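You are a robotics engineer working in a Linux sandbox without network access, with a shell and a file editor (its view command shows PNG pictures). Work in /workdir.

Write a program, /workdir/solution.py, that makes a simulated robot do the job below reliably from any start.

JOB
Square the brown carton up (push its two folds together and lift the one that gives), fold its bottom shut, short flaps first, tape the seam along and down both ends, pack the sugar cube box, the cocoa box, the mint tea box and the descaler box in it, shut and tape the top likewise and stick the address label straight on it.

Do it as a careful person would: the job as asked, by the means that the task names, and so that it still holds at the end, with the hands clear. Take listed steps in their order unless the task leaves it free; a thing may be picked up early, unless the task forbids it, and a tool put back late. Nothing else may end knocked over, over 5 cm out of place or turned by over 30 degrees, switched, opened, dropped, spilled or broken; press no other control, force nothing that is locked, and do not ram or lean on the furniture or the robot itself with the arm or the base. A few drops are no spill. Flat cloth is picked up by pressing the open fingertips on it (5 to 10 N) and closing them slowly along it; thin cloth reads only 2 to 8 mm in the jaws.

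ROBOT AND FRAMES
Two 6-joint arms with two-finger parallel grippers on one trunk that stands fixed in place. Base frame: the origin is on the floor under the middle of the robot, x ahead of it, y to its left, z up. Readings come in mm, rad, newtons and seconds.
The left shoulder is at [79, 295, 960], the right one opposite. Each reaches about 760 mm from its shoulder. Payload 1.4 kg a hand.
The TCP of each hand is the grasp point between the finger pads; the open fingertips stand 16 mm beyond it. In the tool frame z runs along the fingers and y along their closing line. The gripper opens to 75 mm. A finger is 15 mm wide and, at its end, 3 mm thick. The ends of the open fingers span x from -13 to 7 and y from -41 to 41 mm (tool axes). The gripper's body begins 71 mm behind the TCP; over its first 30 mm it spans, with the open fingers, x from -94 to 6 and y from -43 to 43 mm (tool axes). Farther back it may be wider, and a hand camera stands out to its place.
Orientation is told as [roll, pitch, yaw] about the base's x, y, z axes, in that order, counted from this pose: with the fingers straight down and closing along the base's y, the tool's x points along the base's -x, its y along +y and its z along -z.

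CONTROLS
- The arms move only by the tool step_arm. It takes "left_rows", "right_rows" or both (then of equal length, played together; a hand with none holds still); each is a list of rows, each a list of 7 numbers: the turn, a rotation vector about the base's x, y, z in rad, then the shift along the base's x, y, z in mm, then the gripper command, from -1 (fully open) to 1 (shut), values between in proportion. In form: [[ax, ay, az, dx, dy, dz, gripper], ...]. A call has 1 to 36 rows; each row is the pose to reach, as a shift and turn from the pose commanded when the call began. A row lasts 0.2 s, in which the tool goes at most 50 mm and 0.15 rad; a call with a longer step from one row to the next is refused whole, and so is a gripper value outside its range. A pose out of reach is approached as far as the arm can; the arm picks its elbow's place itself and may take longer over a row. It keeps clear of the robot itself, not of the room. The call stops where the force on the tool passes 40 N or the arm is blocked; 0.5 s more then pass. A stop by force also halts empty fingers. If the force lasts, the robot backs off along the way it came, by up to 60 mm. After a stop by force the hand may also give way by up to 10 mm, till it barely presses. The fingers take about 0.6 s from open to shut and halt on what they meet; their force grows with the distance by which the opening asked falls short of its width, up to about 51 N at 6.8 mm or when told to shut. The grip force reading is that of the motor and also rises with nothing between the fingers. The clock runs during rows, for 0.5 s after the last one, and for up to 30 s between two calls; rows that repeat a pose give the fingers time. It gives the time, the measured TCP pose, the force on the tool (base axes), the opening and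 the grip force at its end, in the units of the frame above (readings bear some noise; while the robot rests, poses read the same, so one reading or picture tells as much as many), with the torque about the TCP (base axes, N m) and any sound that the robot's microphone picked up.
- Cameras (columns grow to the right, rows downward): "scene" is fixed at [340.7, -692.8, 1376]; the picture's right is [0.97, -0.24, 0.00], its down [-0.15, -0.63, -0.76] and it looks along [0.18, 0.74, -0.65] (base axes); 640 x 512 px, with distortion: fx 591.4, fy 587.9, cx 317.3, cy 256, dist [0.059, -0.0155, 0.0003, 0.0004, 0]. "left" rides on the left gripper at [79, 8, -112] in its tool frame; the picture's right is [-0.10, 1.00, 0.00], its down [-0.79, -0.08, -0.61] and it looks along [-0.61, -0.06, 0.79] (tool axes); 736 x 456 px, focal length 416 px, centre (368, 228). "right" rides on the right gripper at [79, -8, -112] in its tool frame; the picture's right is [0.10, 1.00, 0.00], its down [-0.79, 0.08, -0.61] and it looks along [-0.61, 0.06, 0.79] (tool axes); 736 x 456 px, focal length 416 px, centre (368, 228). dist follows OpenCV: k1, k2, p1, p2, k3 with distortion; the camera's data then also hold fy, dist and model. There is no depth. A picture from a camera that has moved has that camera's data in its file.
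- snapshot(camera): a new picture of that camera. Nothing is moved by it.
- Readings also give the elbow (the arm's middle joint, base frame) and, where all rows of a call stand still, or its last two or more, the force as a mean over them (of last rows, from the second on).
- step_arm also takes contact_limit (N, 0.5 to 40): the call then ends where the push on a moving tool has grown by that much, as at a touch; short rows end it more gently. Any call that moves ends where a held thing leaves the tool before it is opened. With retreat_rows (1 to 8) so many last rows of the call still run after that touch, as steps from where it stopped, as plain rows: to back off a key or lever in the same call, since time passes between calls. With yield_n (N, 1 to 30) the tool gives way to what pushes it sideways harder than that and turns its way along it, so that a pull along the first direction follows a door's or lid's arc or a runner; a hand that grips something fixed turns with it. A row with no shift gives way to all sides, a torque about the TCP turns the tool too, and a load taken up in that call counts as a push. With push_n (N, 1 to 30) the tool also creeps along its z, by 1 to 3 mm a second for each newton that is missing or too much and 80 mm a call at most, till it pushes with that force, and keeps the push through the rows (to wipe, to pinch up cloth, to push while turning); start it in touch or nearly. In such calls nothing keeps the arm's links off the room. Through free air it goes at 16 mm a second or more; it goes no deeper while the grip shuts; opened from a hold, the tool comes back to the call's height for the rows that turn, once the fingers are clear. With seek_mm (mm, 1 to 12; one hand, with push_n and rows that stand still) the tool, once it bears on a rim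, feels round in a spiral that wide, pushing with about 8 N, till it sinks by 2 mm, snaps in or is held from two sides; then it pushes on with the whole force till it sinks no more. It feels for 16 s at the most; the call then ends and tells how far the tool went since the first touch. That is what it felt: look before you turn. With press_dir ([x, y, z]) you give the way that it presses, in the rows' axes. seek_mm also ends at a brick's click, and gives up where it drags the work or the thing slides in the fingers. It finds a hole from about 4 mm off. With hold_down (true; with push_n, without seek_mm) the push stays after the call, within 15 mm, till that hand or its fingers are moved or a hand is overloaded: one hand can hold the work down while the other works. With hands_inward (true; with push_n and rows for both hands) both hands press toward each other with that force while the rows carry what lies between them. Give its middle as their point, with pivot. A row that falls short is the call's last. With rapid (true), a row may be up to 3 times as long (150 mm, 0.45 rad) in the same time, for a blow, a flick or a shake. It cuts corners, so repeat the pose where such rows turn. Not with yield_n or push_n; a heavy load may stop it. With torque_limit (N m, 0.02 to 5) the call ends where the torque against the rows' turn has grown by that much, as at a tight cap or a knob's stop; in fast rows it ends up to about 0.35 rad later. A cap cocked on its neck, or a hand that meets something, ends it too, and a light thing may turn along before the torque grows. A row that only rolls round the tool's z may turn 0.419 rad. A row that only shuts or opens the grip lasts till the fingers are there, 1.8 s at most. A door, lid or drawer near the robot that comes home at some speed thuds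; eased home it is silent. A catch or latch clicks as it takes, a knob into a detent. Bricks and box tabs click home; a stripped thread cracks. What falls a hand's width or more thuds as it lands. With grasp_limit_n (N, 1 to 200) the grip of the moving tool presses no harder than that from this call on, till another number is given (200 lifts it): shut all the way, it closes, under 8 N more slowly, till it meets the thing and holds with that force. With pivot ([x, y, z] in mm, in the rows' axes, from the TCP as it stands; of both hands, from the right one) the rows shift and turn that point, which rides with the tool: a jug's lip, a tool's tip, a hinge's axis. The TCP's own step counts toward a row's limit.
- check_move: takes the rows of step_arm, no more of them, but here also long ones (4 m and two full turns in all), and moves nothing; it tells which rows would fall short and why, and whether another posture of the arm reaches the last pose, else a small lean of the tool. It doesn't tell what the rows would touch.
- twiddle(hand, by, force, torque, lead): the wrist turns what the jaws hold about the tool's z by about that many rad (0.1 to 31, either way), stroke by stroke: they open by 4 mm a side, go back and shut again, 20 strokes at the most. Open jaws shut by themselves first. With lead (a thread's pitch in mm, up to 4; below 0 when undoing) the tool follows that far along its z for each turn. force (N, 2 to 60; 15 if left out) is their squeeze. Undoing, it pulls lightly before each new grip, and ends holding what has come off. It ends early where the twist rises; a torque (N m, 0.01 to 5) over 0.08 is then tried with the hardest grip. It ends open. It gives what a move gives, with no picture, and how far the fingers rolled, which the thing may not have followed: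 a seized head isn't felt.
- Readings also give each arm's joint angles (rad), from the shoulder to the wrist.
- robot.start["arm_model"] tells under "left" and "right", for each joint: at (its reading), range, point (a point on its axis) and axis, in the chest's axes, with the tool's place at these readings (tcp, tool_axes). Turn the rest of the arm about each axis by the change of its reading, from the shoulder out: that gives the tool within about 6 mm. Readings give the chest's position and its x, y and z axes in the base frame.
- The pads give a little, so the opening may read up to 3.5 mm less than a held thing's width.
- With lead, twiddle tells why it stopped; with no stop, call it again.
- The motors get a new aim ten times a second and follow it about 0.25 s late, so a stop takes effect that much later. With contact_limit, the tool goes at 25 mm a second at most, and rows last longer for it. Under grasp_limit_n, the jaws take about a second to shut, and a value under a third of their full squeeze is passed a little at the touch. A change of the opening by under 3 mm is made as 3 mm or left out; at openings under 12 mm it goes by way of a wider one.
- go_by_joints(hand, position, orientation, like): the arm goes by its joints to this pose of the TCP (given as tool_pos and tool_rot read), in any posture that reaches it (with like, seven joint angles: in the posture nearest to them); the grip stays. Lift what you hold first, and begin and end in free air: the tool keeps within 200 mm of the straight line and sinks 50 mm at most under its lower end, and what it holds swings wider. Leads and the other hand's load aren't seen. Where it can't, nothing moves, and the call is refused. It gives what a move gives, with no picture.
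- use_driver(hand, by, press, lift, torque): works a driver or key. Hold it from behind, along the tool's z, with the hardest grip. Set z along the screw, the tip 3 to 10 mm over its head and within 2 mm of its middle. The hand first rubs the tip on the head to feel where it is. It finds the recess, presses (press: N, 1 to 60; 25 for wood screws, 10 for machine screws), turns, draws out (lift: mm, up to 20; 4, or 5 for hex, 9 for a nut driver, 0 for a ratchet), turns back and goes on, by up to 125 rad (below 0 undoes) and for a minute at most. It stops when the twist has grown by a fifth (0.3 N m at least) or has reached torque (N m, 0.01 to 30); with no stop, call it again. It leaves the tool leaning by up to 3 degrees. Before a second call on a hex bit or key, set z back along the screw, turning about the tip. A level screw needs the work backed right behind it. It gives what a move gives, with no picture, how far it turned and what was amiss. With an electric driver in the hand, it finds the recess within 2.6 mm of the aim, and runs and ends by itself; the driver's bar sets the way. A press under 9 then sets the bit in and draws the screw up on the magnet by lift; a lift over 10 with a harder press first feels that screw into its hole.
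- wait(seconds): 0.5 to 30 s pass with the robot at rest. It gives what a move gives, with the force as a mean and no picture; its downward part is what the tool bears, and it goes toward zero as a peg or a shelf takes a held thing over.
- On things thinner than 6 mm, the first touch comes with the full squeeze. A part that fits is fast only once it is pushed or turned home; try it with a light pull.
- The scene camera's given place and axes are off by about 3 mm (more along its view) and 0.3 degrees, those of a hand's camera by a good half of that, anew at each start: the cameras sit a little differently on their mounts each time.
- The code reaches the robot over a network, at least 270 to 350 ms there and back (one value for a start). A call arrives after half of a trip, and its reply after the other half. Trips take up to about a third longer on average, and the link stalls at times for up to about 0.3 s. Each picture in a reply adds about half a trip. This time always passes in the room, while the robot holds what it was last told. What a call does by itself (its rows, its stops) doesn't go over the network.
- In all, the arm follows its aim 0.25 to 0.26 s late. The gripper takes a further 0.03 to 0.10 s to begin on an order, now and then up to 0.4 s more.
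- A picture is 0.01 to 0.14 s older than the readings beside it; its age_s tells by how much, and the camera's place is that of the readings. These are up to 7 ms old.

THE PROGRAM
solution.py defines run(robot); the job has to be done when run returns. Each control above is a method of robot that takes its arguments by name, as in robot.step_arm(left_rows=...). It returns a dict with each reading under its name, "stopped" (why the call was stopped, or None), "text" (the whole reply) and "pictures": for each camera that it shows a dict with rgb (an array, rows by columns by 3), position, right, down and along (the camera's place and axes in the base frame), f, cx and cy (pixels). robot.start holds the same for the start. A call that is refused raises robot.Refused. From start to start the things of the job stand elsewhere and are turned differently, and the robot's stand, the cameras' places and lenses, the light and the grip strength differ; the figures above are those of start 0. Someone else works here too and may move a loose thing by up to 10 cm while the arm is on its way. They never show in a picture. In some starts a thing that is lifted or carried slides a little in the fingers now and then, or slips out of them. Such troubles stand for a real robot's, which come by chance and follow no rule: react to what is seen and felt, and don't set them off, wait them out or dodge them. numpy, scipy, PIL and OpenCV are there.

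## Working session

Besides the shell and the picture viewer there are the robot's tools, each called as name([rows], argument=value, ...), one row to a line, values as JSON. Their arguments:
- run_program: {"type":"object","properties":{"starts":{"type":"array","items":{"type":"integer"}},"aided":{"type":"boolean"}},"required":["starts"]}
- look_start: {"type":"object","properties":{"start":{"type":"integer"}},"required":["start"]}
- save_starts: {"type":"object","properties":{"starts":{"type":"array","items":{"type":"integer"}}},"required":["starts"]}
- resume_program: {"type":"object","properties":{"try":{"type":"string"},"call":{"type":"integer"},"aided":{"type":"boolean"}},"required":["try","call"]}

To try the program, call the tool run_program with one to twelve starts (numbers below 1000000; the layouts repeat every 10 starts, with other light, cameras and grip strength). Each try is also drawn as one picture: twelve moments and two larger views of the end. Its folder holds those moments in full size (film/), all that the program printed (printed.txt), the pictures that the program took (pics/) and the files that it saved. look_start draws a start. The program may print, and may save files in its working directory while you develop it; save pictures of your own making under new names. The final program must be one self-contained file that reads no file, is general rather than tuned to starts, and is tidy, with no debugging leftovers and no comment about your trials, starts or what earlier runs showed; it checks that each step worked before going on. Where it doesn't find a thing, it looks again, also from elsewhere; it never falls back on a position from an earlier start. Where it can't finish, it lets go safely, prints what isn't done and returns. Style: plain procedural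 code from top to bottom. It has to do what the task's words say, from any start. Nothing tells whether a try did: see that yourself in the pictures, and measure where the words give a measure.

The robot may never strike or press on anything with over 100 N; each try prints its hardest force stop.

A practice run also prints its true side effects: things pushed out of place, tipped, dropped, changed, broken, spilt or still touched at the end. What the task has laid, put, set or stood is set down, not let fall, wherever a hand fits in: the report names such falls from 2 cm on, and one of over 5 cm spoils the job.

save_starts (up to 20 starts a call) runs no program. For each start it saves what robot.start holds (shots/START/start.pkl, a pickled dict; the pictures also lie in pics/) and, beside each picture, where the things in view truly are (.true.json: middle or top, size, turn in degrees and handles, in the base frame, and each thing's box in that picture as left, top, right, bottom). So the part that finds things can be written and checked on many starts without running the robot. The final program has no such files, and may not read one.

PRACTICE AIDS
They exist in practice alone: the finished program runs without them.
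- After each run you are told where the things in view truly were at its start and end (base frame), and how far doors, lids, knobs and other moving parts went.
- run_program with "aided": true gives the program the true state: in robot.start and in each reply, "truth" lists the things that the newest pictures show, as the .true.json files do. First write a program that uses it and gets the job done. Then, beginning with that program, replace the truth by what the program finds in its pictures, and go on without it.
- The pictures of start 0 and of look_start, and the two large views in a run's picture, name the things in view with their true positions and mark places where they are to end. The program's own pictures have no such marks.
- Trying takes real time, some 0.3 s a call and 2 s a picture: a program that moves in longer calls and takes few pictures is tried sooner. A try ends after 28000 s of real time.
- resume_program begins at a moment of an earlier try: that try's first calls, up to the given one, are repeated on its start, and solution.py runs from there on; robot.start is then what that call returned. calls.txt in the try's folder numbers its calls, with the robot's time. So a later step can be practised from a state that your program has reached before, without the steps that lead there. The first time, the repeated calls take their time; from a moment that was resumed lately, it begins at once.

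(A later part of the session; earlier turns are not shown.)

run_program(starts=[1017,1015,1012,132,133,135,136,137,139,147])

```text
start 1017: the program ran to its end; ended at 1360 s after 501 calls; force stops 0; side effects: none; picture: runs/187_start1017/film.png
truly, at the start (base frame, mm): sugar cube box middle [405.0, 127.0, 768.0], turned 2.0 degrees; brown carton inside top [484.0, -26.0, 828.0], turned -98.0 degrees; cocoa box middle [400.0, 220.0, 770.0], turned -14.0 degrees; mint tea box middle [521.0, 132.0, 770.0], turned -21.0 degrees; descaler box middle [526.0, 240.0, 765.0], turned 16.0 degrees; address label middle [688.0, 152.0, 825.0], turned -100.0 degrees; brown carton back bottom flap middle [419.0, -168.0, 761.0], turned to 0.0 degrees (shut 90.0, open 0.0); brown carton front bottom flap middle [440.0, -20.0, 752.0], turned to 0.0 degrees (shut 90.0, open 0.0); brown carton left bottom flap middle [448.0, 9.0, 758.0], turned to 0.0 degrees (shut 90.0, open 0.0); brown carton right bottom flap middle [418.0, -199.0, 754.0], turned to -0.0 degrees (shut 90.0, open 0.0); brown carton back wall middle [507.0, -181.0, 761.0], turned to 178.0 degrees (shut 90.0, open 0.0); brown carton left wall middle [532.0, -3.0, 758.0], turned to 2.0 degrees (shut 90.0, open 0.0); brown carton right wall middle [502.0, -211.0, 754.0], turned to 2.0 degrees (shut 90.0, open 0.0); teal t-shirt middle [487.0, 493.0, 799.0], its own corners (two of the hem, then the upper outer ends) [[495.0, 400.0, 758.0], [469.0, 503.0, 757.0], [611.0, 412.0, 767.0], [428.0, 425.0, 756.0]], the middle of its top edge [519.0, 601.0, 759.0], 12% lying open; kit crate middle [510.0, 501.0, 792.0], turned 0.0 degrees; brown carton back top flap middle [594.0, -194.0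, 761.0], turned to 0.0 degrees (shut 90.0, open 0.0)
truly, at the end (base frame, mm): brown carton middle [305.0, 6.0, 872.0], turned -85.0 degrees; brown carton inside top [380.0, 13.0, 919.0], turned -85.0 degrees; cocoa box middle [400.0, 220.0, 770.0], turned -14.0 degrees; mint tea box middle [521.0, 132.0, 770.0], turned -21.0 degrees; descaler box middle [526.0, 240.0, 765.0], turned 16.0 degrees; address label middle [688.0, 152.0, 825.0], turned -100.0 degrees; teal t-shirt middle [487.0, 493.0, 799.0], its own corners (two of the hem, then the upper outer ends) [[495.0, 400.0, 758.0], [469.0, 503.0, 757.0], [611.0, 412.0, 767.0], [428.0, 425.0, 756.0]], the middle of its top edge [519.0, 601.0, 759.0], 12% lying open; red tape gun middle [512.0, -496.0, 779.0], turned 63.0 degrees; kit crate middle [510.0, 501.0, 792.0], turned 0.0 degrees
truly, parts that move: brown carton back bottom flap turns from 90 (shut) to 0 (open) degrees: 0 at the start, -1.5 to 90.6 on the way, 90 at the end; brown carton front bottom flap turns from 90 (shut) to 0 (open) degrees: 0 at the start, -1.5 to 90.6 on the way, 90.1 at the end; brown carton left bottom flap turns from 90 (shut) to 0 (open) degrees: 0 at the start, 0 to 163.9 on the way, 98.8 at the end; brown carton right bottom flap turns from 90 (shut) to 0 (open) degrees: -0 at the start, -0 to 165 on the way, 99.5 at the end; brown carton back wall turns from 90 (shut) to 0 (open) degrees: 178 at the start, 45 to 178 on the way, 92.6 at the end; brown carton left wall turns from 90 (shut) to 0 (open) degrees: 2 at the start, 2 to 135 on the way, 87.4 at the end; brown carton right wall turns from 90 (shut) to 0 (open) degrees: 2 at the start, 2 to 135 on the way, 87.4 at the end; brown carton back top flap turns from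 90 (shut) to 0 (open) degrees: 0 at the start, -0.1 to 0.9 on the way, 0.9 at the end
Could not turn the tape gun: the tape gun is not to be seen from near.
Could not turn the tape gun: the tape gun is not to be seen from near.
Could not tape the seam: a move was cut short (stopped in row 10 (right hand): the arm was blocked; the commanded pose is now the measured one).
Could not tape the seam: the tape does not go down the far end.
Could not tape the seam: the carton does not slide to its place.
Could not tape the seam: the carton does not slide to its place.
Could not tape the seam: the carton does not slide to its place.

start 1015: the program ran to its end; ended at 1759 s after 690 calls; force stops 0; side effects: none; picture: runs/187_start1015/film.png
truly, at the start (base frame, mm): brown carton middle [508.0, -119.0, 752.0], turned -74.0 degrees; sugar cube box middle [424.0, 153.0, 768.0], turned 20.0 degrees; brown carton inside top [465.0, -131.0, 828.0], turned -74.0 degrees; cocoa box middle [412.0, 259.0, 770.0], turned -13.0 degrees; mint tea box middle [537.0, 156.0, 770.0], turned -15.0 degrees; descaler box middle [534.0, 264.0, 765.0], turned -2.0 degrees; address label middle [668.0, 182.0, 825.0], turned -69.0 degrees; brown carton left bottom flap middle [418.0, -113.0, 758.0], turned to 0.0 degrees (shut 90.0, open 0.0); brown carton front bottom flap middle [423.0, -143.0, 752.0], turned to 0.0 degrees (shut 90.0, open 0.0); brown carton left wall middle [500.0, -90.0, 758.0], turned to 2.0 degrees (shut 90.0, open 0.0); brown carton back bottom flap middle [464.0, -287.0, 761.0], turned to 0.0 degrees (shut 90.0, open 0.0); brown carton right bottom flap middle [477.0, -315.0, 754.0], turned to -0.0 degrees (shut 90.0, open 0.0);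 brown carton back wall middle [550.0, -263.0, 761.0], turned to 178.0 degrees (shut 90.0, open 0.0); brown carton left top flap middle [582.0, -66.0, 758.0], turned to 0.0 degrees (shut 90.0, open 0.0); brown carton front top flap middle [594.0, -94.0, 752.0], turned to 0.0 degrees (shut 90.0, open 0.0); brown carton right wall middle [558.0, -292.0, 754.0], turned to 2.0 degrees (shut 90.0, open 0.0)
truly, at the end (base frame, mm): brown carton middle [441.0, -164.0, 876.0], turned -33.0 degrees; brown carton inside top [483.0, -100.0, 921.0], turned -33.0 degrees; cocoa box middle [412.0, 259.0, 770.0], turned -13.0 degrees; descaler box middle [534.0, 264.0, 765.0], turned -2.0 degrees; address label middle [668.0, 182.0, 825.0], turned -69.0 degrees; teal t-shirt middle [488.0, 492.0, 799.0], its own corners (two of the hem, then the upper outer ends) [[495.0, 400.0, 758.0], [470.0, 503.0, 757.0], [611.0, 412.0, 767.0], [428.0, 425.0, 756.0]], the middle of its top edge [519.0, 601.0, 759.0], 12% lying open; kit crate middle [510.0, 501.0, 792.0], turned 0.0 degrees; brown carton front bottom flap middle [462.0, -132.0, 927.0], turned to 90.3 degrees (shut 90.0, open 0.0); red tape gun middle [526.0, -522.0, 779.0], turned 45.0 degrees; brown carton front top flap middle [441.0, -164.0, 788.0], turned to 0.5 degrees (shut 90.0, open 0.0)
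truly, parts that move: brown carton left bottom flap turns from 90 (shut) to 0 (open) degrees: 0 at the start, 0 to 156 on the way, 94.2 at the end; brown carton front bottom flap turns from 90 (shut) to 0 (open) degrees: 0 at the start, -5.3 to 90.4 on the way, 90.3 at the end; brown carton left wall turns from 90 (shut) to 0 (open) degrees: 2 at the start, 2 to 135 on the way, 87.5 at the end; brown carton back bottom flap turns from 90 (shut) to 0 (open) degrees: 0 at the start, -5.1 to 90.6 on the way, 90.5 at the end; brown carton right bottom flap turns from 90 (shut) to 0 (open) degrees: -0 at the start, -0 to 164.1 on the way, 99.2 at the end; brown carton back wall turns from 90 (shut) to 0 (open) degrees: 178 at the start, 45 to 178 on the way, 92.5 at the end; brown carton left top flap turns from 90 (shut) to 0 (open) degrees: 0 at the start, 0 to 4.6 on the way, 0.7 at the end; brown carton front top flap turns from 90 (shut) to 0 (open) degrees: 0 at the start, -1.1 to 1.3 on the way, 0.5 at the end
Could not tape the seam: the tape does not go down the far end.
Could not tape the seam: the tape does not go down the far end.
Could not tape the seam: the tape does not go down the far end.
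Could not tape the seam: the tape does not go down the far end.
Could not tape the seam: the tape does not go down the far end.

start 1012: the program ran to its end; ended at 1787 s after 679 calls; force stops 1, the hardest at 40 N; side effects: none; picture: runs/187_start1012/film.png
truly, at the start (base frame, mm): brown carton middle [455.0, 44.0, 752.0], turned -90.0 degrees; sugar cube box middle [360.0, 244.0, 768.0], turned 0.0 degrees; brown carton inside top [410.0, 44.0, 828.0], turned -90.0 degrees; cocoa box middle [360.0, 344.0, 770.0], turned 0.0 degrees; mint tea box middle [485.0, 244.0, 770.0], turned 0.0 degrees; descaler box middle [485.0, 344.0, 765.0], turned 0.0 degrees; address label middle [614.0, 269.0, 825.0], turned -90.0 degrees; brown carton front bottom flap middle [366.0, 44.0, 752.0], turned to 0.0 degrees (shut 90.0, open 0.0); brown carton left bottom flap middle [370.0, 74.0, 758.0], turned to 0.0 degrees (shut 90.0, open 0.0); brown carton back bottom flap middle [366.0, -106.0, 761.0], turned to 0.0 degrees (shut 90.0, open 0.0); brown carton right bottom flap middle [370.0, -136.0, 754.0], turned to -0.0 degrees (shut 90.0, open 0.0); brown carton left wall middle [455.0, 74.0, 758.0], turned to 2.0 degrees (shut 90.0, open 0.0); brown carton back wall middle [455.0, -106.0, 761.0], turned to 178.0 degrees (shut 90.0, open 0.0); brown carton right wall middle [455.0, -136.0, 754.0], turned to 2.0 degrees (shut 90.0, open 0.0); brown carton left top flap middle [540.0, 74.0, 758.0], turned to 0.0 degrees (shut 90.0, open 0.0); brown carton front top flap middle [544.0, 44.0, 752.0], turned to 0.0 degrees (shut 90.0, open 0.0)
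truly, at the end (base frame, mm): brown carton middle [567.0, -56.0, 802.0], turned -39.0 degrees; address label middle [497.0, -143.0, 855.0], turned -128.0 degrees; teal t-shirt middle [438.0, 592.0, 799.0], its own corners (two of the hem, then the upper outer ends) [[445.0, 500.0, 758.0], [420.0, 603.0, 757.0], [562.0, 512.0, 767.0], [378.0, 525.0, 756.0]], the middle of its top edge [469.0, 701.0, 759.0], 12% lying open; kit crate middle [460.0, 601.0, 792.0], turned 0.0 degrees; red tape gun middle [491.0, -339.0, 779.0], turned 2.0 degrees
truly, parts that move: brown carton front bottom flap turns from 90 (shut) to 0 (open) degrees: 0 at the start, -0.6 to 90.6 on the way, 90 at the end; brown carton left bottom flap turns from 90 (shut) to 0 (open) degrees: 0 at the start, 0 to 164.5 on the way, 89.7 at the end; brown carton back bottom flap turns from 90 (shut) to 0 (open) degrees: 0 at the start, 0 to 90.6 on the way, 90 at the end; brown carton right bottom flap turns from 90 (shut) to 0 (open) degrees: -0 at the start, -0 to 164.9 on the way, 89.7 at the end; brown carton left wall turns from 90 (shut) to 0 (open) degrees: 2 at the start, 2 to 135 on the way, 89.1 at the end; brown carton back wall turns from 90 (shut) to 0 (open) degrees: 178 at the start, 45 to 178 on the way, 90.9 at the end; brown carton right wall turns from 90 (shut) to 0 (open) degrees: 2 at the start, 2 to 135 on the way, 89.1 at the end; brown carton left top flap turns from 90 (shut) to 0 (open) degrees: 0 at the start, -117.1 to 132.1 on the way, 89.8 at the end
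Could not open the carton: a move was cut short (stopped in row 7 (left hand): the force on the tool passed its limit at 40 N (the readings are from after the stop); the commanded pose is now the measured one).
Could not pack the descaler box: the descaler box is not where it was.

start 132: the program ran to its end; ended at 1820 s after 698 calls; force stops 0; side effects: none; picture: runs/187_start132/film.png
truly, at the start (base frame, mm): brown carton middle [455.0, 44.0, 752.0], turned -90.0 degrees; sugar cube box middle [360.0, 244.0, 768.0], turned 0.0 degrees; brown carton inside top [410.0, 44.0, 828.0], turned -90.0 degrees; cocoa box middle [360.0, 344.0, 770.0], turned 0.0 degrees; mint tea box middle [485.0, 244.0, 770.0], turned 0.0 degrees; descaler box middle [485.0, 344.0, 765.0], turned 0.0 degrees; address label middle [614.0, 269.0, 825.0], turned -90.0 degrees; brown carton back bottom flap middle [366.0, -106.0, 761.0], turned to 0.0 degrees (shut 90.0, open 0.0); brown carton front bottom flap middle [366.0, 44.0, 752.0], turned to 0.0 degrees (shut 90.0, open 0.0); brown carton left bottom flap middle [370.0, 74.0, 758.0], turned to 0.0 degrees (shut 90.0, open 0.0); brown carton right bottom flap middle [370.0, -136.0, 754.0], turned to -0.0 degrees (shut 90.0, open 0.0); brown carton back wall middle [455.0, -106.0, 761.0], turned to 178.0 degrees (shut 90.0, open 0.0); brown carton left wall middle [455.0, 74.0, 758.0], turned to 2.0 degrees (shut 90.0, open 0.0); brown carton right wall middle [455.0, -136.0, 754.0], turned to 2.0 degrees (shut 90.0, open 0.0); teal t-shirt middle [437.0, 593.0, 799.0], its own corners (two of the hem, then the upper outer ends) [[445.0, 500.0, 758.0], [419.0, 603.0, 757.0], [561.0, 512.0, 767.0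], [378.0, 525.0, 756.0]], the middle of its top edge [469.0, 701.0, 759.0], 12% lying open; label feeder middle [640.0, 269.0, 787.0], turned -90.0 degrees
truly, at the end (base frame, mm): brown carton middle [573.0, -53.0, 802.0], turned -39.0 degrees; address label middle [505.0, -142.0, 856.0], turned -129.0 degrees; teal t-shirt middle [437.0, 593.0, 799.0], its own corners (two of the hem, then the upper outer ends) [[445.0, 500.0, 758.0], [419.0, 603.0, 757.0], [561.0, 512.0, 767.0], [378.0, 525.0, 756.0]], the middle of its top edge [469.0, 701.0, 759.0], 12% lying open; kit crate middle [460.0, 601.0, 792.0], turned 0.0 degrees; red tape gun middle [480.0, -335.0, 779.0], turned -1.0 degrees
truly, parts that move: brown carton back bottom flap turns from 90 (shut) to 0 (open) degrees: 0 at the start, 0 to 90.6 on the way, 90 at the end; brown carton front bottom flap turns from 90 (shut) to 0 (open) degrees: 0 at the start, -0.6 to 90.6 on the way, 90 at the end; brown carton left bottom flap turns from 90 (shut) to 0 (open) degrees: 0 at the start, 0 to 164.7 on the way, 89.7 at the end; brown carton right bottom flap turns from 90 (shut) to 0 (open) degrees: -0 at the start, -0 to 164 on the way, 89.7 at the end; brown carton back wall turns from 90 (shut) to 0 (open) degrees: 178 at the start, 45 to 178 on the way, 90.9 at the end; brown carton left wall turns from 90 (shut) to 0 (open) degrees: 2 at the start, 2 to 135 on the way, 89.1 at the end; brown carton right wall turns from 90 (shut) to 0 (open) degrees: 2 at the start, 2 to 135 on the way, 89.1 at the end; brown carton right top flap turns from 90 (shut) to 0 (open) degrees: -0 at the start, -86.4 to 132.3 on the way, 89.8 at the end
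Could not pack the sugar cube box: the sugar cube box is not where it was.

start 133: the program ran to its end; ended at 1786 s after 689 calls; force stops 0; side effects: none; picture: runs/187_start133/film.png
truly, at the start (base frame, mm): brown carton middle [481.0, -40.0, 752.0], turned -99.0 degrees; sugar cube box middle [356.0, 161.0, 768.0], turned -14.0 degrees; brown carton inside top [437.0, -33.0, 828.0], turned -99.0 degrees; cocoa box middle [366.0, 269.0, 770.0], turned -18.0 degrees; mint tea box middle [470.0, 143.0, 770.0], turned -1.0 degrees; descaler box middle [480.0, 221.0, 765.0], turned 7.0 degrees; address label middle [599.0, 174.0, 825.0], turned -95.0 degrees; brown carton back bottom flap middle [370.0, -175.0, 761.0], turned to 0.0 degrees (shut 90.0, open 0.0); brown carton front bottom flap middle [393.0, -27.0, 752.0], turned to 0.0 degrees (shut 90.0, open 0.0); brown carton left bottom flap middle [401.0, 3.0, 758.0], turned to 0.0 degrees (shut 90.0, open 0.0); brown carton right bottom flap middle [370.0, -205.0, 754.0], turned to -0.0 degrees (shut 90.0, open 0.0); brown carton back wall middle [458.0, -188.0, 761.0], turned to 178.0 degrees (shut 90.0, open 0.0); brown carton left wall middle [485.0, -10.0, 758.0], turned to 2.0 degrees (shut 90.0, open 0.0); brown carton right wall middle [454.0, -218.0, 754.0], turned to 2.0 degrees (shut 90.0, open 0.0); brown carton back top flap middle [546.0, -201.0, 761.0], turned to 0.0 degrees (shut 90.0, open 0.0); brown carton front top flap middle [569.0, -53.0, 752.0], turned to 0.0 degrees (shut 90.0, open 0.0)
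truly, at the end (base frame, mm): brown carton middle [527.0, -41.0, 802.0], turned -44.0 degrees; address label middle [452.0, -124.0, 856.0], turned -133.0 degrees; teal t-shirt middle [438.0, 492.0, 799.0], its own corners (two of the hem, then the upper outer ends) [[445.0, 400.0, 758.0], [420.0, 503.0, 757.0], [561.0, 412.0, 767.0], [378.0, 425.0, 756.0]], the middle of its top edge [469.0, 601.0, 759.0], 12% lying open; kit crate middle [460.0, 501.0, 792.0], turned 0.0 degrees; red tape gun middle [477.0, -422.0, 779.0], turned 5.0 degrees; brown carton back wall middle [423.0, -154.0, 802.0], turned to 90.8 degrees (shut 90.0, open 0.0); brown carton back top flap middle [449.0, -126.0, 853.0], turned to 89.9 degrees (shut 90.0, open 0.0)
truly, parts that move: brown carton back bottom flap turns from 90 (shut) to 0 (open) degrees: 0 at the start, -1.8 to 90.6 on the way, 90 at the end; brown carton front bottom flap turns from 90 (shut) to 0 (open) degrees: 0 at the start, -2 to 90.5 on the way, 90 at the end; brown carton left bottom flap turns from 90 (shut) to 0 (open) degrees: 0 at the start, 0 to 164.1 on the way, 89.7 at the end; brown carton right bottom flap turns from 90 (shut) to 0 (open) degrees: -0 at the start, -0 to 163.6 on the way, 89.7 at the end; brown carton back wall turns from 90 (shut) to 0 (open) degrees: 178 at the start, 45 to 178 on the way, 90.8 at the end; brown carton left wall turns from 90 (shut) to 0 (open) degrees: 2 at the start, 2 to 135 on the way, 89.2 at the end; brown carton right wall turns from 90 (shut) to 0 (open) degrees: 2 at the start, 2 to 135 on the way, 89.2 at the end; brown carton back top flap turns from 90 (shut) to 0 (open) degrees: 0 at the start, -0.7 to 90.3 on the way, 89.9 at the end

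start 135: the program ran to its end; ended at 2026 s after 755 calls; force stops 0; side effects: none; picture: runs/187_start135/film.png
truly, at the start (base frame, mm): brown carton middle [508.0, -119.0, 752.0], turned -74.0 degrees; sugar cube box middle [424.0, 154.0, 768.0], turned 20.0 degrees; brown carton inside top [465.0, -131.0, 828.0], turned -74.0 degrees; cocoa box middle [412.0, 259.0, 770.0], turned -12.0 degrees; mint tea box middle [537.0, 157.0, 770.0], turned -15.0 degrees; descaler box middle [534.0, 264.0, 765.0], turned -2.0 degrees; address label middle [668.0, 182.0, 825.0], turned -69.0 degrees; brown carton left bottom flap middle [418.0, -113.0, 758.0], turned to 0.0 degrees (shut 90.0, open 0.0); brown carton front bottom flap middle [423.0, -143.0, 752.0], turned to 0.0 degrees (shut 90.0, open 0.0); brown carton left wall middle [500.0, -90.0, 758.0], turned to 2.0 degrees (shut 90.0, open 0.0); brown carton back bottom flap middle [465.0, -287.0, 761.0], turned to 0.0 degrees (shut 90.0, open 0.0); brown carton right bottom flap middle [477.0, -315.0, 754.0], turned to -0.0 degrees (shut 90.0, open 0.0); brown carton left top flap middle [582.0, -66.0, 758.0], turned to 0.0 degrees (shut 90.0, open 0.0); brown carton back wall middle [550.0, -263.0, 761.0], turned to 178.0 degrees (shut 90.0, open 0.0); brown carton front top flap middle [594.0, -94.0, 752.0], turned to 0.0 degrees (shut 90.0, open 0.0); teal t-shirt middle [487.0, 493.0, 799.0], its own corners (two of the hem, then the upper outer ends) [[495.0, 400.0, 758.0], [469.0, 503.0, 757.0], [611.0, 412.0, 767.0], [428.0, 425.0, 756.0]], the middle of its top edge [519.0, 601.0, 759.0], 12% lying open
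truly, at the end (base frame, mm): brown carton middle [542.0, -37.0, 802.0], turned -34.0 degrees; address label middle [485.0, -133.0, 856.0], turned -123.0 degrees; teal t-shirt middle [487.0, 493.0, 799.0], its own corners (two of the hem, then the upper outer ends) [[495.0, 400.0, 758.0], [469.0, 503.0, 757.0], [611.0, 412.0, 767.0], [428.0, 425.0, 756.0]], the middle of its top edge [519.0, 601.0, 759.0], 12% lying open; kit crate middle [510.0, 501.0, 792.0], turned 0.0 degrees; red tape gun middle [500.0, -466.0, 779.0], turned 2.0 degrees; brown carton back wall middle [457.0, -165.0, 802.0], turned to 90.8 degrees (shut 90.0, open 0.0)
truly, parts that move: brown carton left bottom flap turns from 90 (shut) to 0 (open) degrees: 0 at the start, 0 to 164 on the way, 89.7 at the end; brown carton front bottom flap turns from 90 (shut) to 0 (open) degrees: 0 at the start, -0.6 to 90.6 on the way, 90 at the end; brown carton left wall turns from 90 (shut) to 0 (open) degrees: 2 at the start, 2 to 135 on the way, 89.2 at the end; brown carton back bottom flap turns from 90 (shut) to 0 (open) degrees: 0 at the start, 0 to 90.6 on the way, 90 at the end; brown carton right bottom flap turns from 90 (shut) to 0 (open) degrees: -0 at the start, -0 to 164.9 on the way, 89.7 at the end; brown carton left top flap turns from 90 (shut) to 0 (open) degrees: 0 at the start, -114.9 to 132.1 on the way, 89.8 at the end; brown carton back wall turns from 90 (shut) to 0 (open) degrees: 178 at the start, 45 to 178 on the way, 90.8 at the end; brown carton front top flap turns from 90 (shut) to 0 (open) degrees: 0 at the start, -0.1 to 90.3 on the way, 90.1 at the end
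Could not pack the mint tea box: the mint tea box is not where it was.
Could not stick the label on: the carton is not where it was.

start 136: the program ran to its end; ended at 1818 s after 692 calls; force stops 0; side effects: none; picture: runs/187_start136/film.png
truly, at the start (base frame, mm): brown carton middle [404.0, -16.0, 752.0], turned -71.0 degrees; sugar cube box middle [374.0, 192.0, 768.0], turned -26.0 degrees; brown carton inside top [362.0, -31.0, 828.0], turned -71.0 degrees; cocoa box middle [349.0, 291.0, 770.0], turned 20.0 degrees; mint tea box middle [482.0, 179.0, 770.0], turned -5.0 degrees; descaler box middle [480.0, 288.0, 765.0], turned -7.0 degrees; address label middle [618.0, 214.0, 825.0], turned -84.0 degrees; brown carton left bottom flap middle [314.0, -16.0, 758.0], turned to 0.0 degrees (shut 90.0, open 0.0); brown carton front bottom flap middle [320.0, -46.0, 752.0], turned to 0.0 degrees (shut 90.0, open 0.0); brown carton left wall middle [394.0, 12.0, 758.0], turned to 2.0 degrees (shut 90.0, open 0.0); brown carton back bottom flap middle [370.0, -187.0, 761.0], turned to 0.0 degrees (shut 90.0, open 0.0); brown carton right bottom flap middle [384.0, -214.0, 754.0], turned to -0.0 degrees (shut 90.0, open 0.0); brown carton back wall middle [454.0, -157.0, 761.0], turned to 178.0 degrees (shut 90.0, open 0.0); brown carton left top flap middle [474.0, 41.0, 758.0], turned to 0.0 degrees (shut 90.0, open 0.0); brown carton front top flap middle [488.0, 13.0, 752.0], turned to 0.0 degrees (shut 90.0, open 0.0); brown carton right wall middle [464.0, -186.0, 754.0], turned to 2.0 degrees (shut 90.0, open 0.0)
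truly, at the end (base frame, mm): brown carton middle [562.0, -29.0, 802.0], turned -37.0 degrees; address label middle [497.0, -117.0, 855.0], turned -127.0 degrees; teal t-shirt middle [438.0, 542.0, 799.0], its own corners (two of the hem, then the upper outer ends) [[445.0, 450.0, 758.0], [420.0, 553.0, 757.0], [562.0, 462.0, 767.0], [378.0, 475.0, 756.0]], the middle of its top edge [469.0, 651.0, 759.0], 12% lying open; kit crate middle [460.0, 551.0, 792.0], turned 0.0 degrees; red tape gun middle [472.0, -392.0, 779.0], turned -1.0 degrees
truly, parts that move: brown carton left bottom flap turns from 90 (shut) to 0 (open) degrees: 0 at the start, 0 to 163.8 on the way, 89.7 at the end; brown carton front bottom flap turns from 90 (shut) to 0 (open) degrees: 0 at the start, -1.5 to 90.6 on the way, 90 at the end; brown carton left wall turns from 90 (shut) to 0 (open) degrees: 2 at the start, 2 to 135 on the way, 89.2 at the end; brown carton back bottom flap turns from 90 (shut) to 0 (open) degrees: 0 at the start, -2.2 to 90.6 on the way, 90 at the end; brown carton right bottom flap turns from 90 (shut) to 0 (open) degrees: -0 at the start, -0 to 165.5 on the way, 89.7 at the end; brown carton back wall turns from 90 (shut) to 0 (open) degrees: 178 at the start, 45 to 178 on the way, 90.8 at the end; brown carton left top flap turns from 90 (shut) to 0 (open) degrees: 0 at the start, -118.4 to 132.1 on the way, 89.8 at the end; brown carton front top flap turns from 90 (shut) to 0 (open) degrees: 0 at the start, -0.8 to 90.3 on the way, 90.1 at the end
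Could not pack the descaler box: the descaler box is not where it was.

start 137: the program ran to its end; ended at 1984 s after 741 calls; force stops 0; side effects: none; picture: runs/187_start137/film.png
truly, at the start (base frame, mm): brown carton middle [528.0, -33.0, 752.0], turned -98.0 degrees; sugar cube box middle [405.0, 127.0, 768.0], turned 2.0 degrees; brown carton inside top [484.0, -27.0, 828.0], turned -98.0 degrees; cocoa box middle [400.0, 220.0, 770.0], turned -14.0 degrees; mint tea box middle [521.0, 132.0, 770.0], turned -21.0 degrees; descaler box middle [527.0, 240.0, 765.0], turned 16.0 degrees; address label middle [688.0, 152.0, 825.0], turned -100.0 degrees; brown carton front bottom flap middle [440.0, -20.0, 752.0], turned to 0.0 degrees (shut 90.0, open 0.0); brown carton back bottom flap middle [419.0, -169.0, 761.0], turned to 0.0 degrees (shut 90.0, open 0.0); brown carton left bottom flap middle [448.0, 9.0, 758.0], turned to 0.0 degrees (shut 90.0, open 0.0); brown carton right bottom flap middle [418.0, -199.0, 754.0], turned to -0.0 degrees (shut 90.0, open 0.0); brown carton back wall middle [506.0, -181.0, 761.0], turned to 178.0 degrees (shut 90.0, open 0.0); brown carton left wall middle [532.0, -3.0, 758.0], turned to 2.0 degrees (shut 90.0, open 0.0); brown carton right wall middle [502.0, -211.0, 754.0], turned to 2.0 degrees (shut 90.0, open 0.0); teal t-shirt middle [488.0, 492.0, 799.0], its own corners (two of the hem, then the upper outer ends) [[495.0, 400.0, 758.0], [470.0, 503.0, 757.0], [611.0, 412.0, 767.0], [428.0, 425.0, 756.0]], the middle of its top edge [519.0, 601.0, 759.0], 12% lying open; kit crate middle [510.0, 501.0, 792.0], turned 0.0 degrees
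truly, at the end (base frame, mm): brown carton middle [572.0, -17.0, 802.0], turned -38.0 degrees; address label middle [502.0, -109.0, 855.0], turned -129.0 degrees; teal t-shirt middle [488.0, 492.0, 799.0], its own corners (two of the hem, then the upper outer ends) [[495.0, 400.0, 758.0], [470.0, 503.0, 757.0], [611.0, 412.0, 767.0], [428.0, 425.0, 756.0]], the middle of its top edge [519.0, 601.0, 759.0], 12% lying open; kit crate middle [510.0, 501.0, 792.0], turned 0.0 degrees
truly, parts that move: brown carton front bottom flap turns from 90 (shut) to 0 (open) degrees: 0 at the start, -2.5 to 90.6 on the way, 90 at the end; brown carton back bottom flap turns from 90 (shut) to 0 (open) degrees: 0 at the start, -0.5 to 90.6 on the way, 90 at the end; brown carton left bottom flap turns from 90 (shut) to 0 (open) degrees: 0 at the start, 0 to 164.8 on the way, 89.7 at the end; brown carton right bottom flap turns from 90 (shut) to 0 (open) degrees: -0 at the start, -0 to 165 on the way, 89.7 at the end; brown carton back wall turns from 90 (shut) to 0 (open) degrees: 178 at the start, 45 to 178 on the way, 90.8 at the end; brown carton left wall turns from 90 (shut) to 0 (open) degrees: 2 at the start, 2 to 135 on the way, 89.2 at the end; brown carton right wall turns from 90 (shut) to 0 (open) degrees: 2 at the start, 2 to 135 on the way, 89.2 at the end; brown carton back top flap turns from 90 (shut) to 0 (open) degrees: 0 at the start, -1.6 to 90.3 on the way, 89.9 at the end

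start 139: the program ran to its end; ended at 1697 s after 639 calls; force stops 0; side effects: none; picture: runs/187_start139/film.png
truly, at the start (base frame, mm): brown carton middle [457.0, -44.0, 752.0], turned -97.0 degrees; sugar cube box middle [348.0, 178.0, 768.0], turned -21.0 degrees; brown carton inside top [412.0, -38.0, 828.0], turned -97.0 degrees; cocoa box middle [351.0, 278.0, 770.0], turned 5.0 degrees; mint tea box middle [507.0, 197.0, 770.0], turned -14.0 degrees; descaler box middle [509.0, 302.0, 765.0], turned 36.0 degrees; address label middle [631.0, 236.0, 825.0], turned -85.0 degrees; brown carton front bottom flap middle [368.0, -32.0, 752.0], turned to 0.0 degrees (shut 90.0, open 0.0); brown carton back bottom flap middle [349.0, -181.0, 761.0], turned to 0.0 degrees (shut 90.0, open 0.0); brown carton left bottom flap middle [376.0, -3.0, 758.0], turned to 0.0 degrees (shut 90.0, open 0.0); brown carton right bottom flap middle [349.0, -211.0, 754.0], turned to -0.0 degrees (shut 90.0, open 0.0); brown carton back wall middle [437.0, -192.0, 761.0], turned to 178.0 degrees (shut 90.0, open 0.0); brown carton left wall middle [460.0, -14.0, 758.0], turned to 2.0 degrees (shut 90.0, open 0.0); brown carton right wall middle [433.0, -223.0, 754.0], turned to 2.0 degrees (shut 90.0, open 0.0); brown carton left top flap middle [545.0, -25.0, 758.0], turned to 0.0 degrees (shut 90.0, open 0.0); brown carton front top flap middle [545.0, -55.0, 752.0], turned to 0.0 degrees (shut 90.0, open 0.0)
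truly, at the end (base frame, mm): address label middle [488.0, -129.0, 855.0], turned -126.0 degrees; teal t-shirt middle [438.0, 542.0, 799.0], its own corners (two of the hem, then the upper outer ends) [[445.0, 450.0, 758.0], [420.0, 553.0, 757.0], [562.0, 462.0, 767.0], [378.0, 475.0, 756.0]], the middle of its top edge [469.0, 651.0, 759.0], 12% lying open; kit crate middle [460.0, 551.0, 792.0], turned 0.0 degrees
truly, parts that move: brown carton front bottom flap turns from 90 (shut) to 0 (open) degrees: 0 at the start, -1.5 to 90.6 on the way, 90 at the end; brown carton back bottom flap turns from 90 (shut) to 0 (open) degrees: 0 at the start, 0 to 90.6 on the way, 90 at the end; brown carton left bottom flap turns from 90 (shut) to 0 (open) degrees: 0 at the start, 0 to 164.1 on the way, 89.7 at the end; brown carton right bottom flap turns from 90 (shut) to 0 (open) degrees: -0 at the start, -0 to 164.8 on the way, 89.7 at the end; brown carton back wall turns from 90 (shut) to 0 (open) degrees: 178 at the start, 45 to 178 on the way, 90.9 at the end; brown carton left wall turns from 90 (shut) to 0 (open) degrees: 2 at the start, 2 to 135 on the way, 89.1 at the end; brown carton right wall turns from 90 (shut) to 0 (open) degrees: 2 at the start, 2 to 135 on the way, 89.1 at the end; brown carton left top flap turns from 90 (shut) to 0 (open) degrees: 0 at the start, -118.8 to 132.1 on the way, 89.8 at the end
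Could not pack the sugar cube box: a move was cut short (stopped in row 5 (left hand): the held thing left the tool; the commanded pose is now the measured one).

start 147: the program ran to its end; ended at 1911 s after 705 calls; force stops 0; side effects: none; picture: runs/187_start147/film.png
truly, at the start (base frame, mm): brown carton middle [528.0, -33.0, 752.0], turned -98.0 degrees; sugar cube box middle [405.0, 127.0, 768.0], turned 2.0 degrees; brown carton inside top [484.0, -27.0, 828.0], turned -98.0 degrees; cocoa box middle [400.0, 220.0, 770.0], turned -14.0 degrees; mint tea box middle [521.0, 132.0, 770.0], turned -21.0 degrees; descaler box middle [527.0, 240.0, 765.0], turned 16.0 degrees; address label middle [688.0, 152.0, 825.0], turned -100.0 degrees; brown carton front bottom flap middle [440.0, -20.0, 752.0], turned to 0.0 degrees (shut 90.0, open 0.0); brown carton back bottom flap middle [419.0, -169.0, 761.0], turned to 0.0 degrees (shut 90.0, open 0.0); brown carton left bottom flap middle [448.0, 9.0, 758.0], turned to 0.0 degrees (shut 90.0, open 0.0); brown carton right bottom flap middle [418.0, -199.0, 754.0], turned to -0.0 degrees (shut 90.0, open 0.0); brown carton back wall middle [506.0, -181.0, 761.0], turned to 178.0 degrees (shut 90.0, open 0.0); brown carton left wall middle [532.0, -3.0, 758.0], turned to 2.0 degrees (shut 90.0, open 0.0); teal t-shirt middle [488.0, 492.0, 799.0], its own corners (two of the hem, then the upper outer ends) [[495.0, 400.0, 758.0], [470.0, 503.0, 757.0], [611.0, 412.0, 767.0], [428.0, 425.0, 756.0]], the middle of its top edge [519.0, 601.0, 759.0], 12% lying open; brown carton right wall middle [502.0, -211.0, 754.0], turned to 2.0 degrees (shut 90.0, open 0.0); kit crate middle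 [510.0, 501.0, 792.0], turned 0.0 degrees
truly, at the end (base frame, mm): brown carton middle [575.0, -25.0, 802.0], turned -40.0 degrees; address label middle [505.0, -111.0, 855.0], turned -131.0 degrees; teal t-shirt middle [488.0, 492.0, 799.0], its own corners (two of the hem, then the upper outer ends) [[495.0, 400.0, 758.0], [470.0, 503.0, 757.0], [611.0, 412.0, 767.0], [428.0, 425.0, 756.0]], the middle of its top edge [519.0, 601.0, 759.0], 12% lying open; kit crate middle [510.0, 501.0, 792.0], turned 0.0 degrees; red tape gun middle [526.0, -431.0, 779.0], turned 9.0 degrees
truly, parts that move: brown carton front bottom flap turns from 90 (shut) to 0 (open) degrees: 0 at the start, -2.7 to 90.5 on the way, 90 at the end; brown carton back bottom flap turns from 90 (shut) to 0 (open) degrees: 0 at the start, 0 to 90.6 on the way, 90 at the end; brown carton left bottom flap turns from 90 (shut) to 0 (open) degrees: 0 at the start, 0 to 161.6 on the way, 89.7 at the end; brown carton right bottom flap turns from 90 (shut) to 0 (open) degrees: -0 at the start, -0 to 166.1 on the way, 89.7 at the end; brown carton back wall turns from 90 (shut) to 0 (open) degrees: 178 at the start, 45 to 178 on the way, 90.8 at the end; brown carton left wall turns from 90 (shut) to 0 (open) degrees: 2 at the start, 2 to 135 on the way, 89.2 at the end; brown carton right wall turns from 90 (shut) to 0 (open) degrees: 2 at the start, 2 to 135 on the way, 89.2 at the end; brown carton back top flap turns from 90 (shut) to 0 (open) degrees: 0 at the start, -1.7 to 90.3 on the way, 90 at the end
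```

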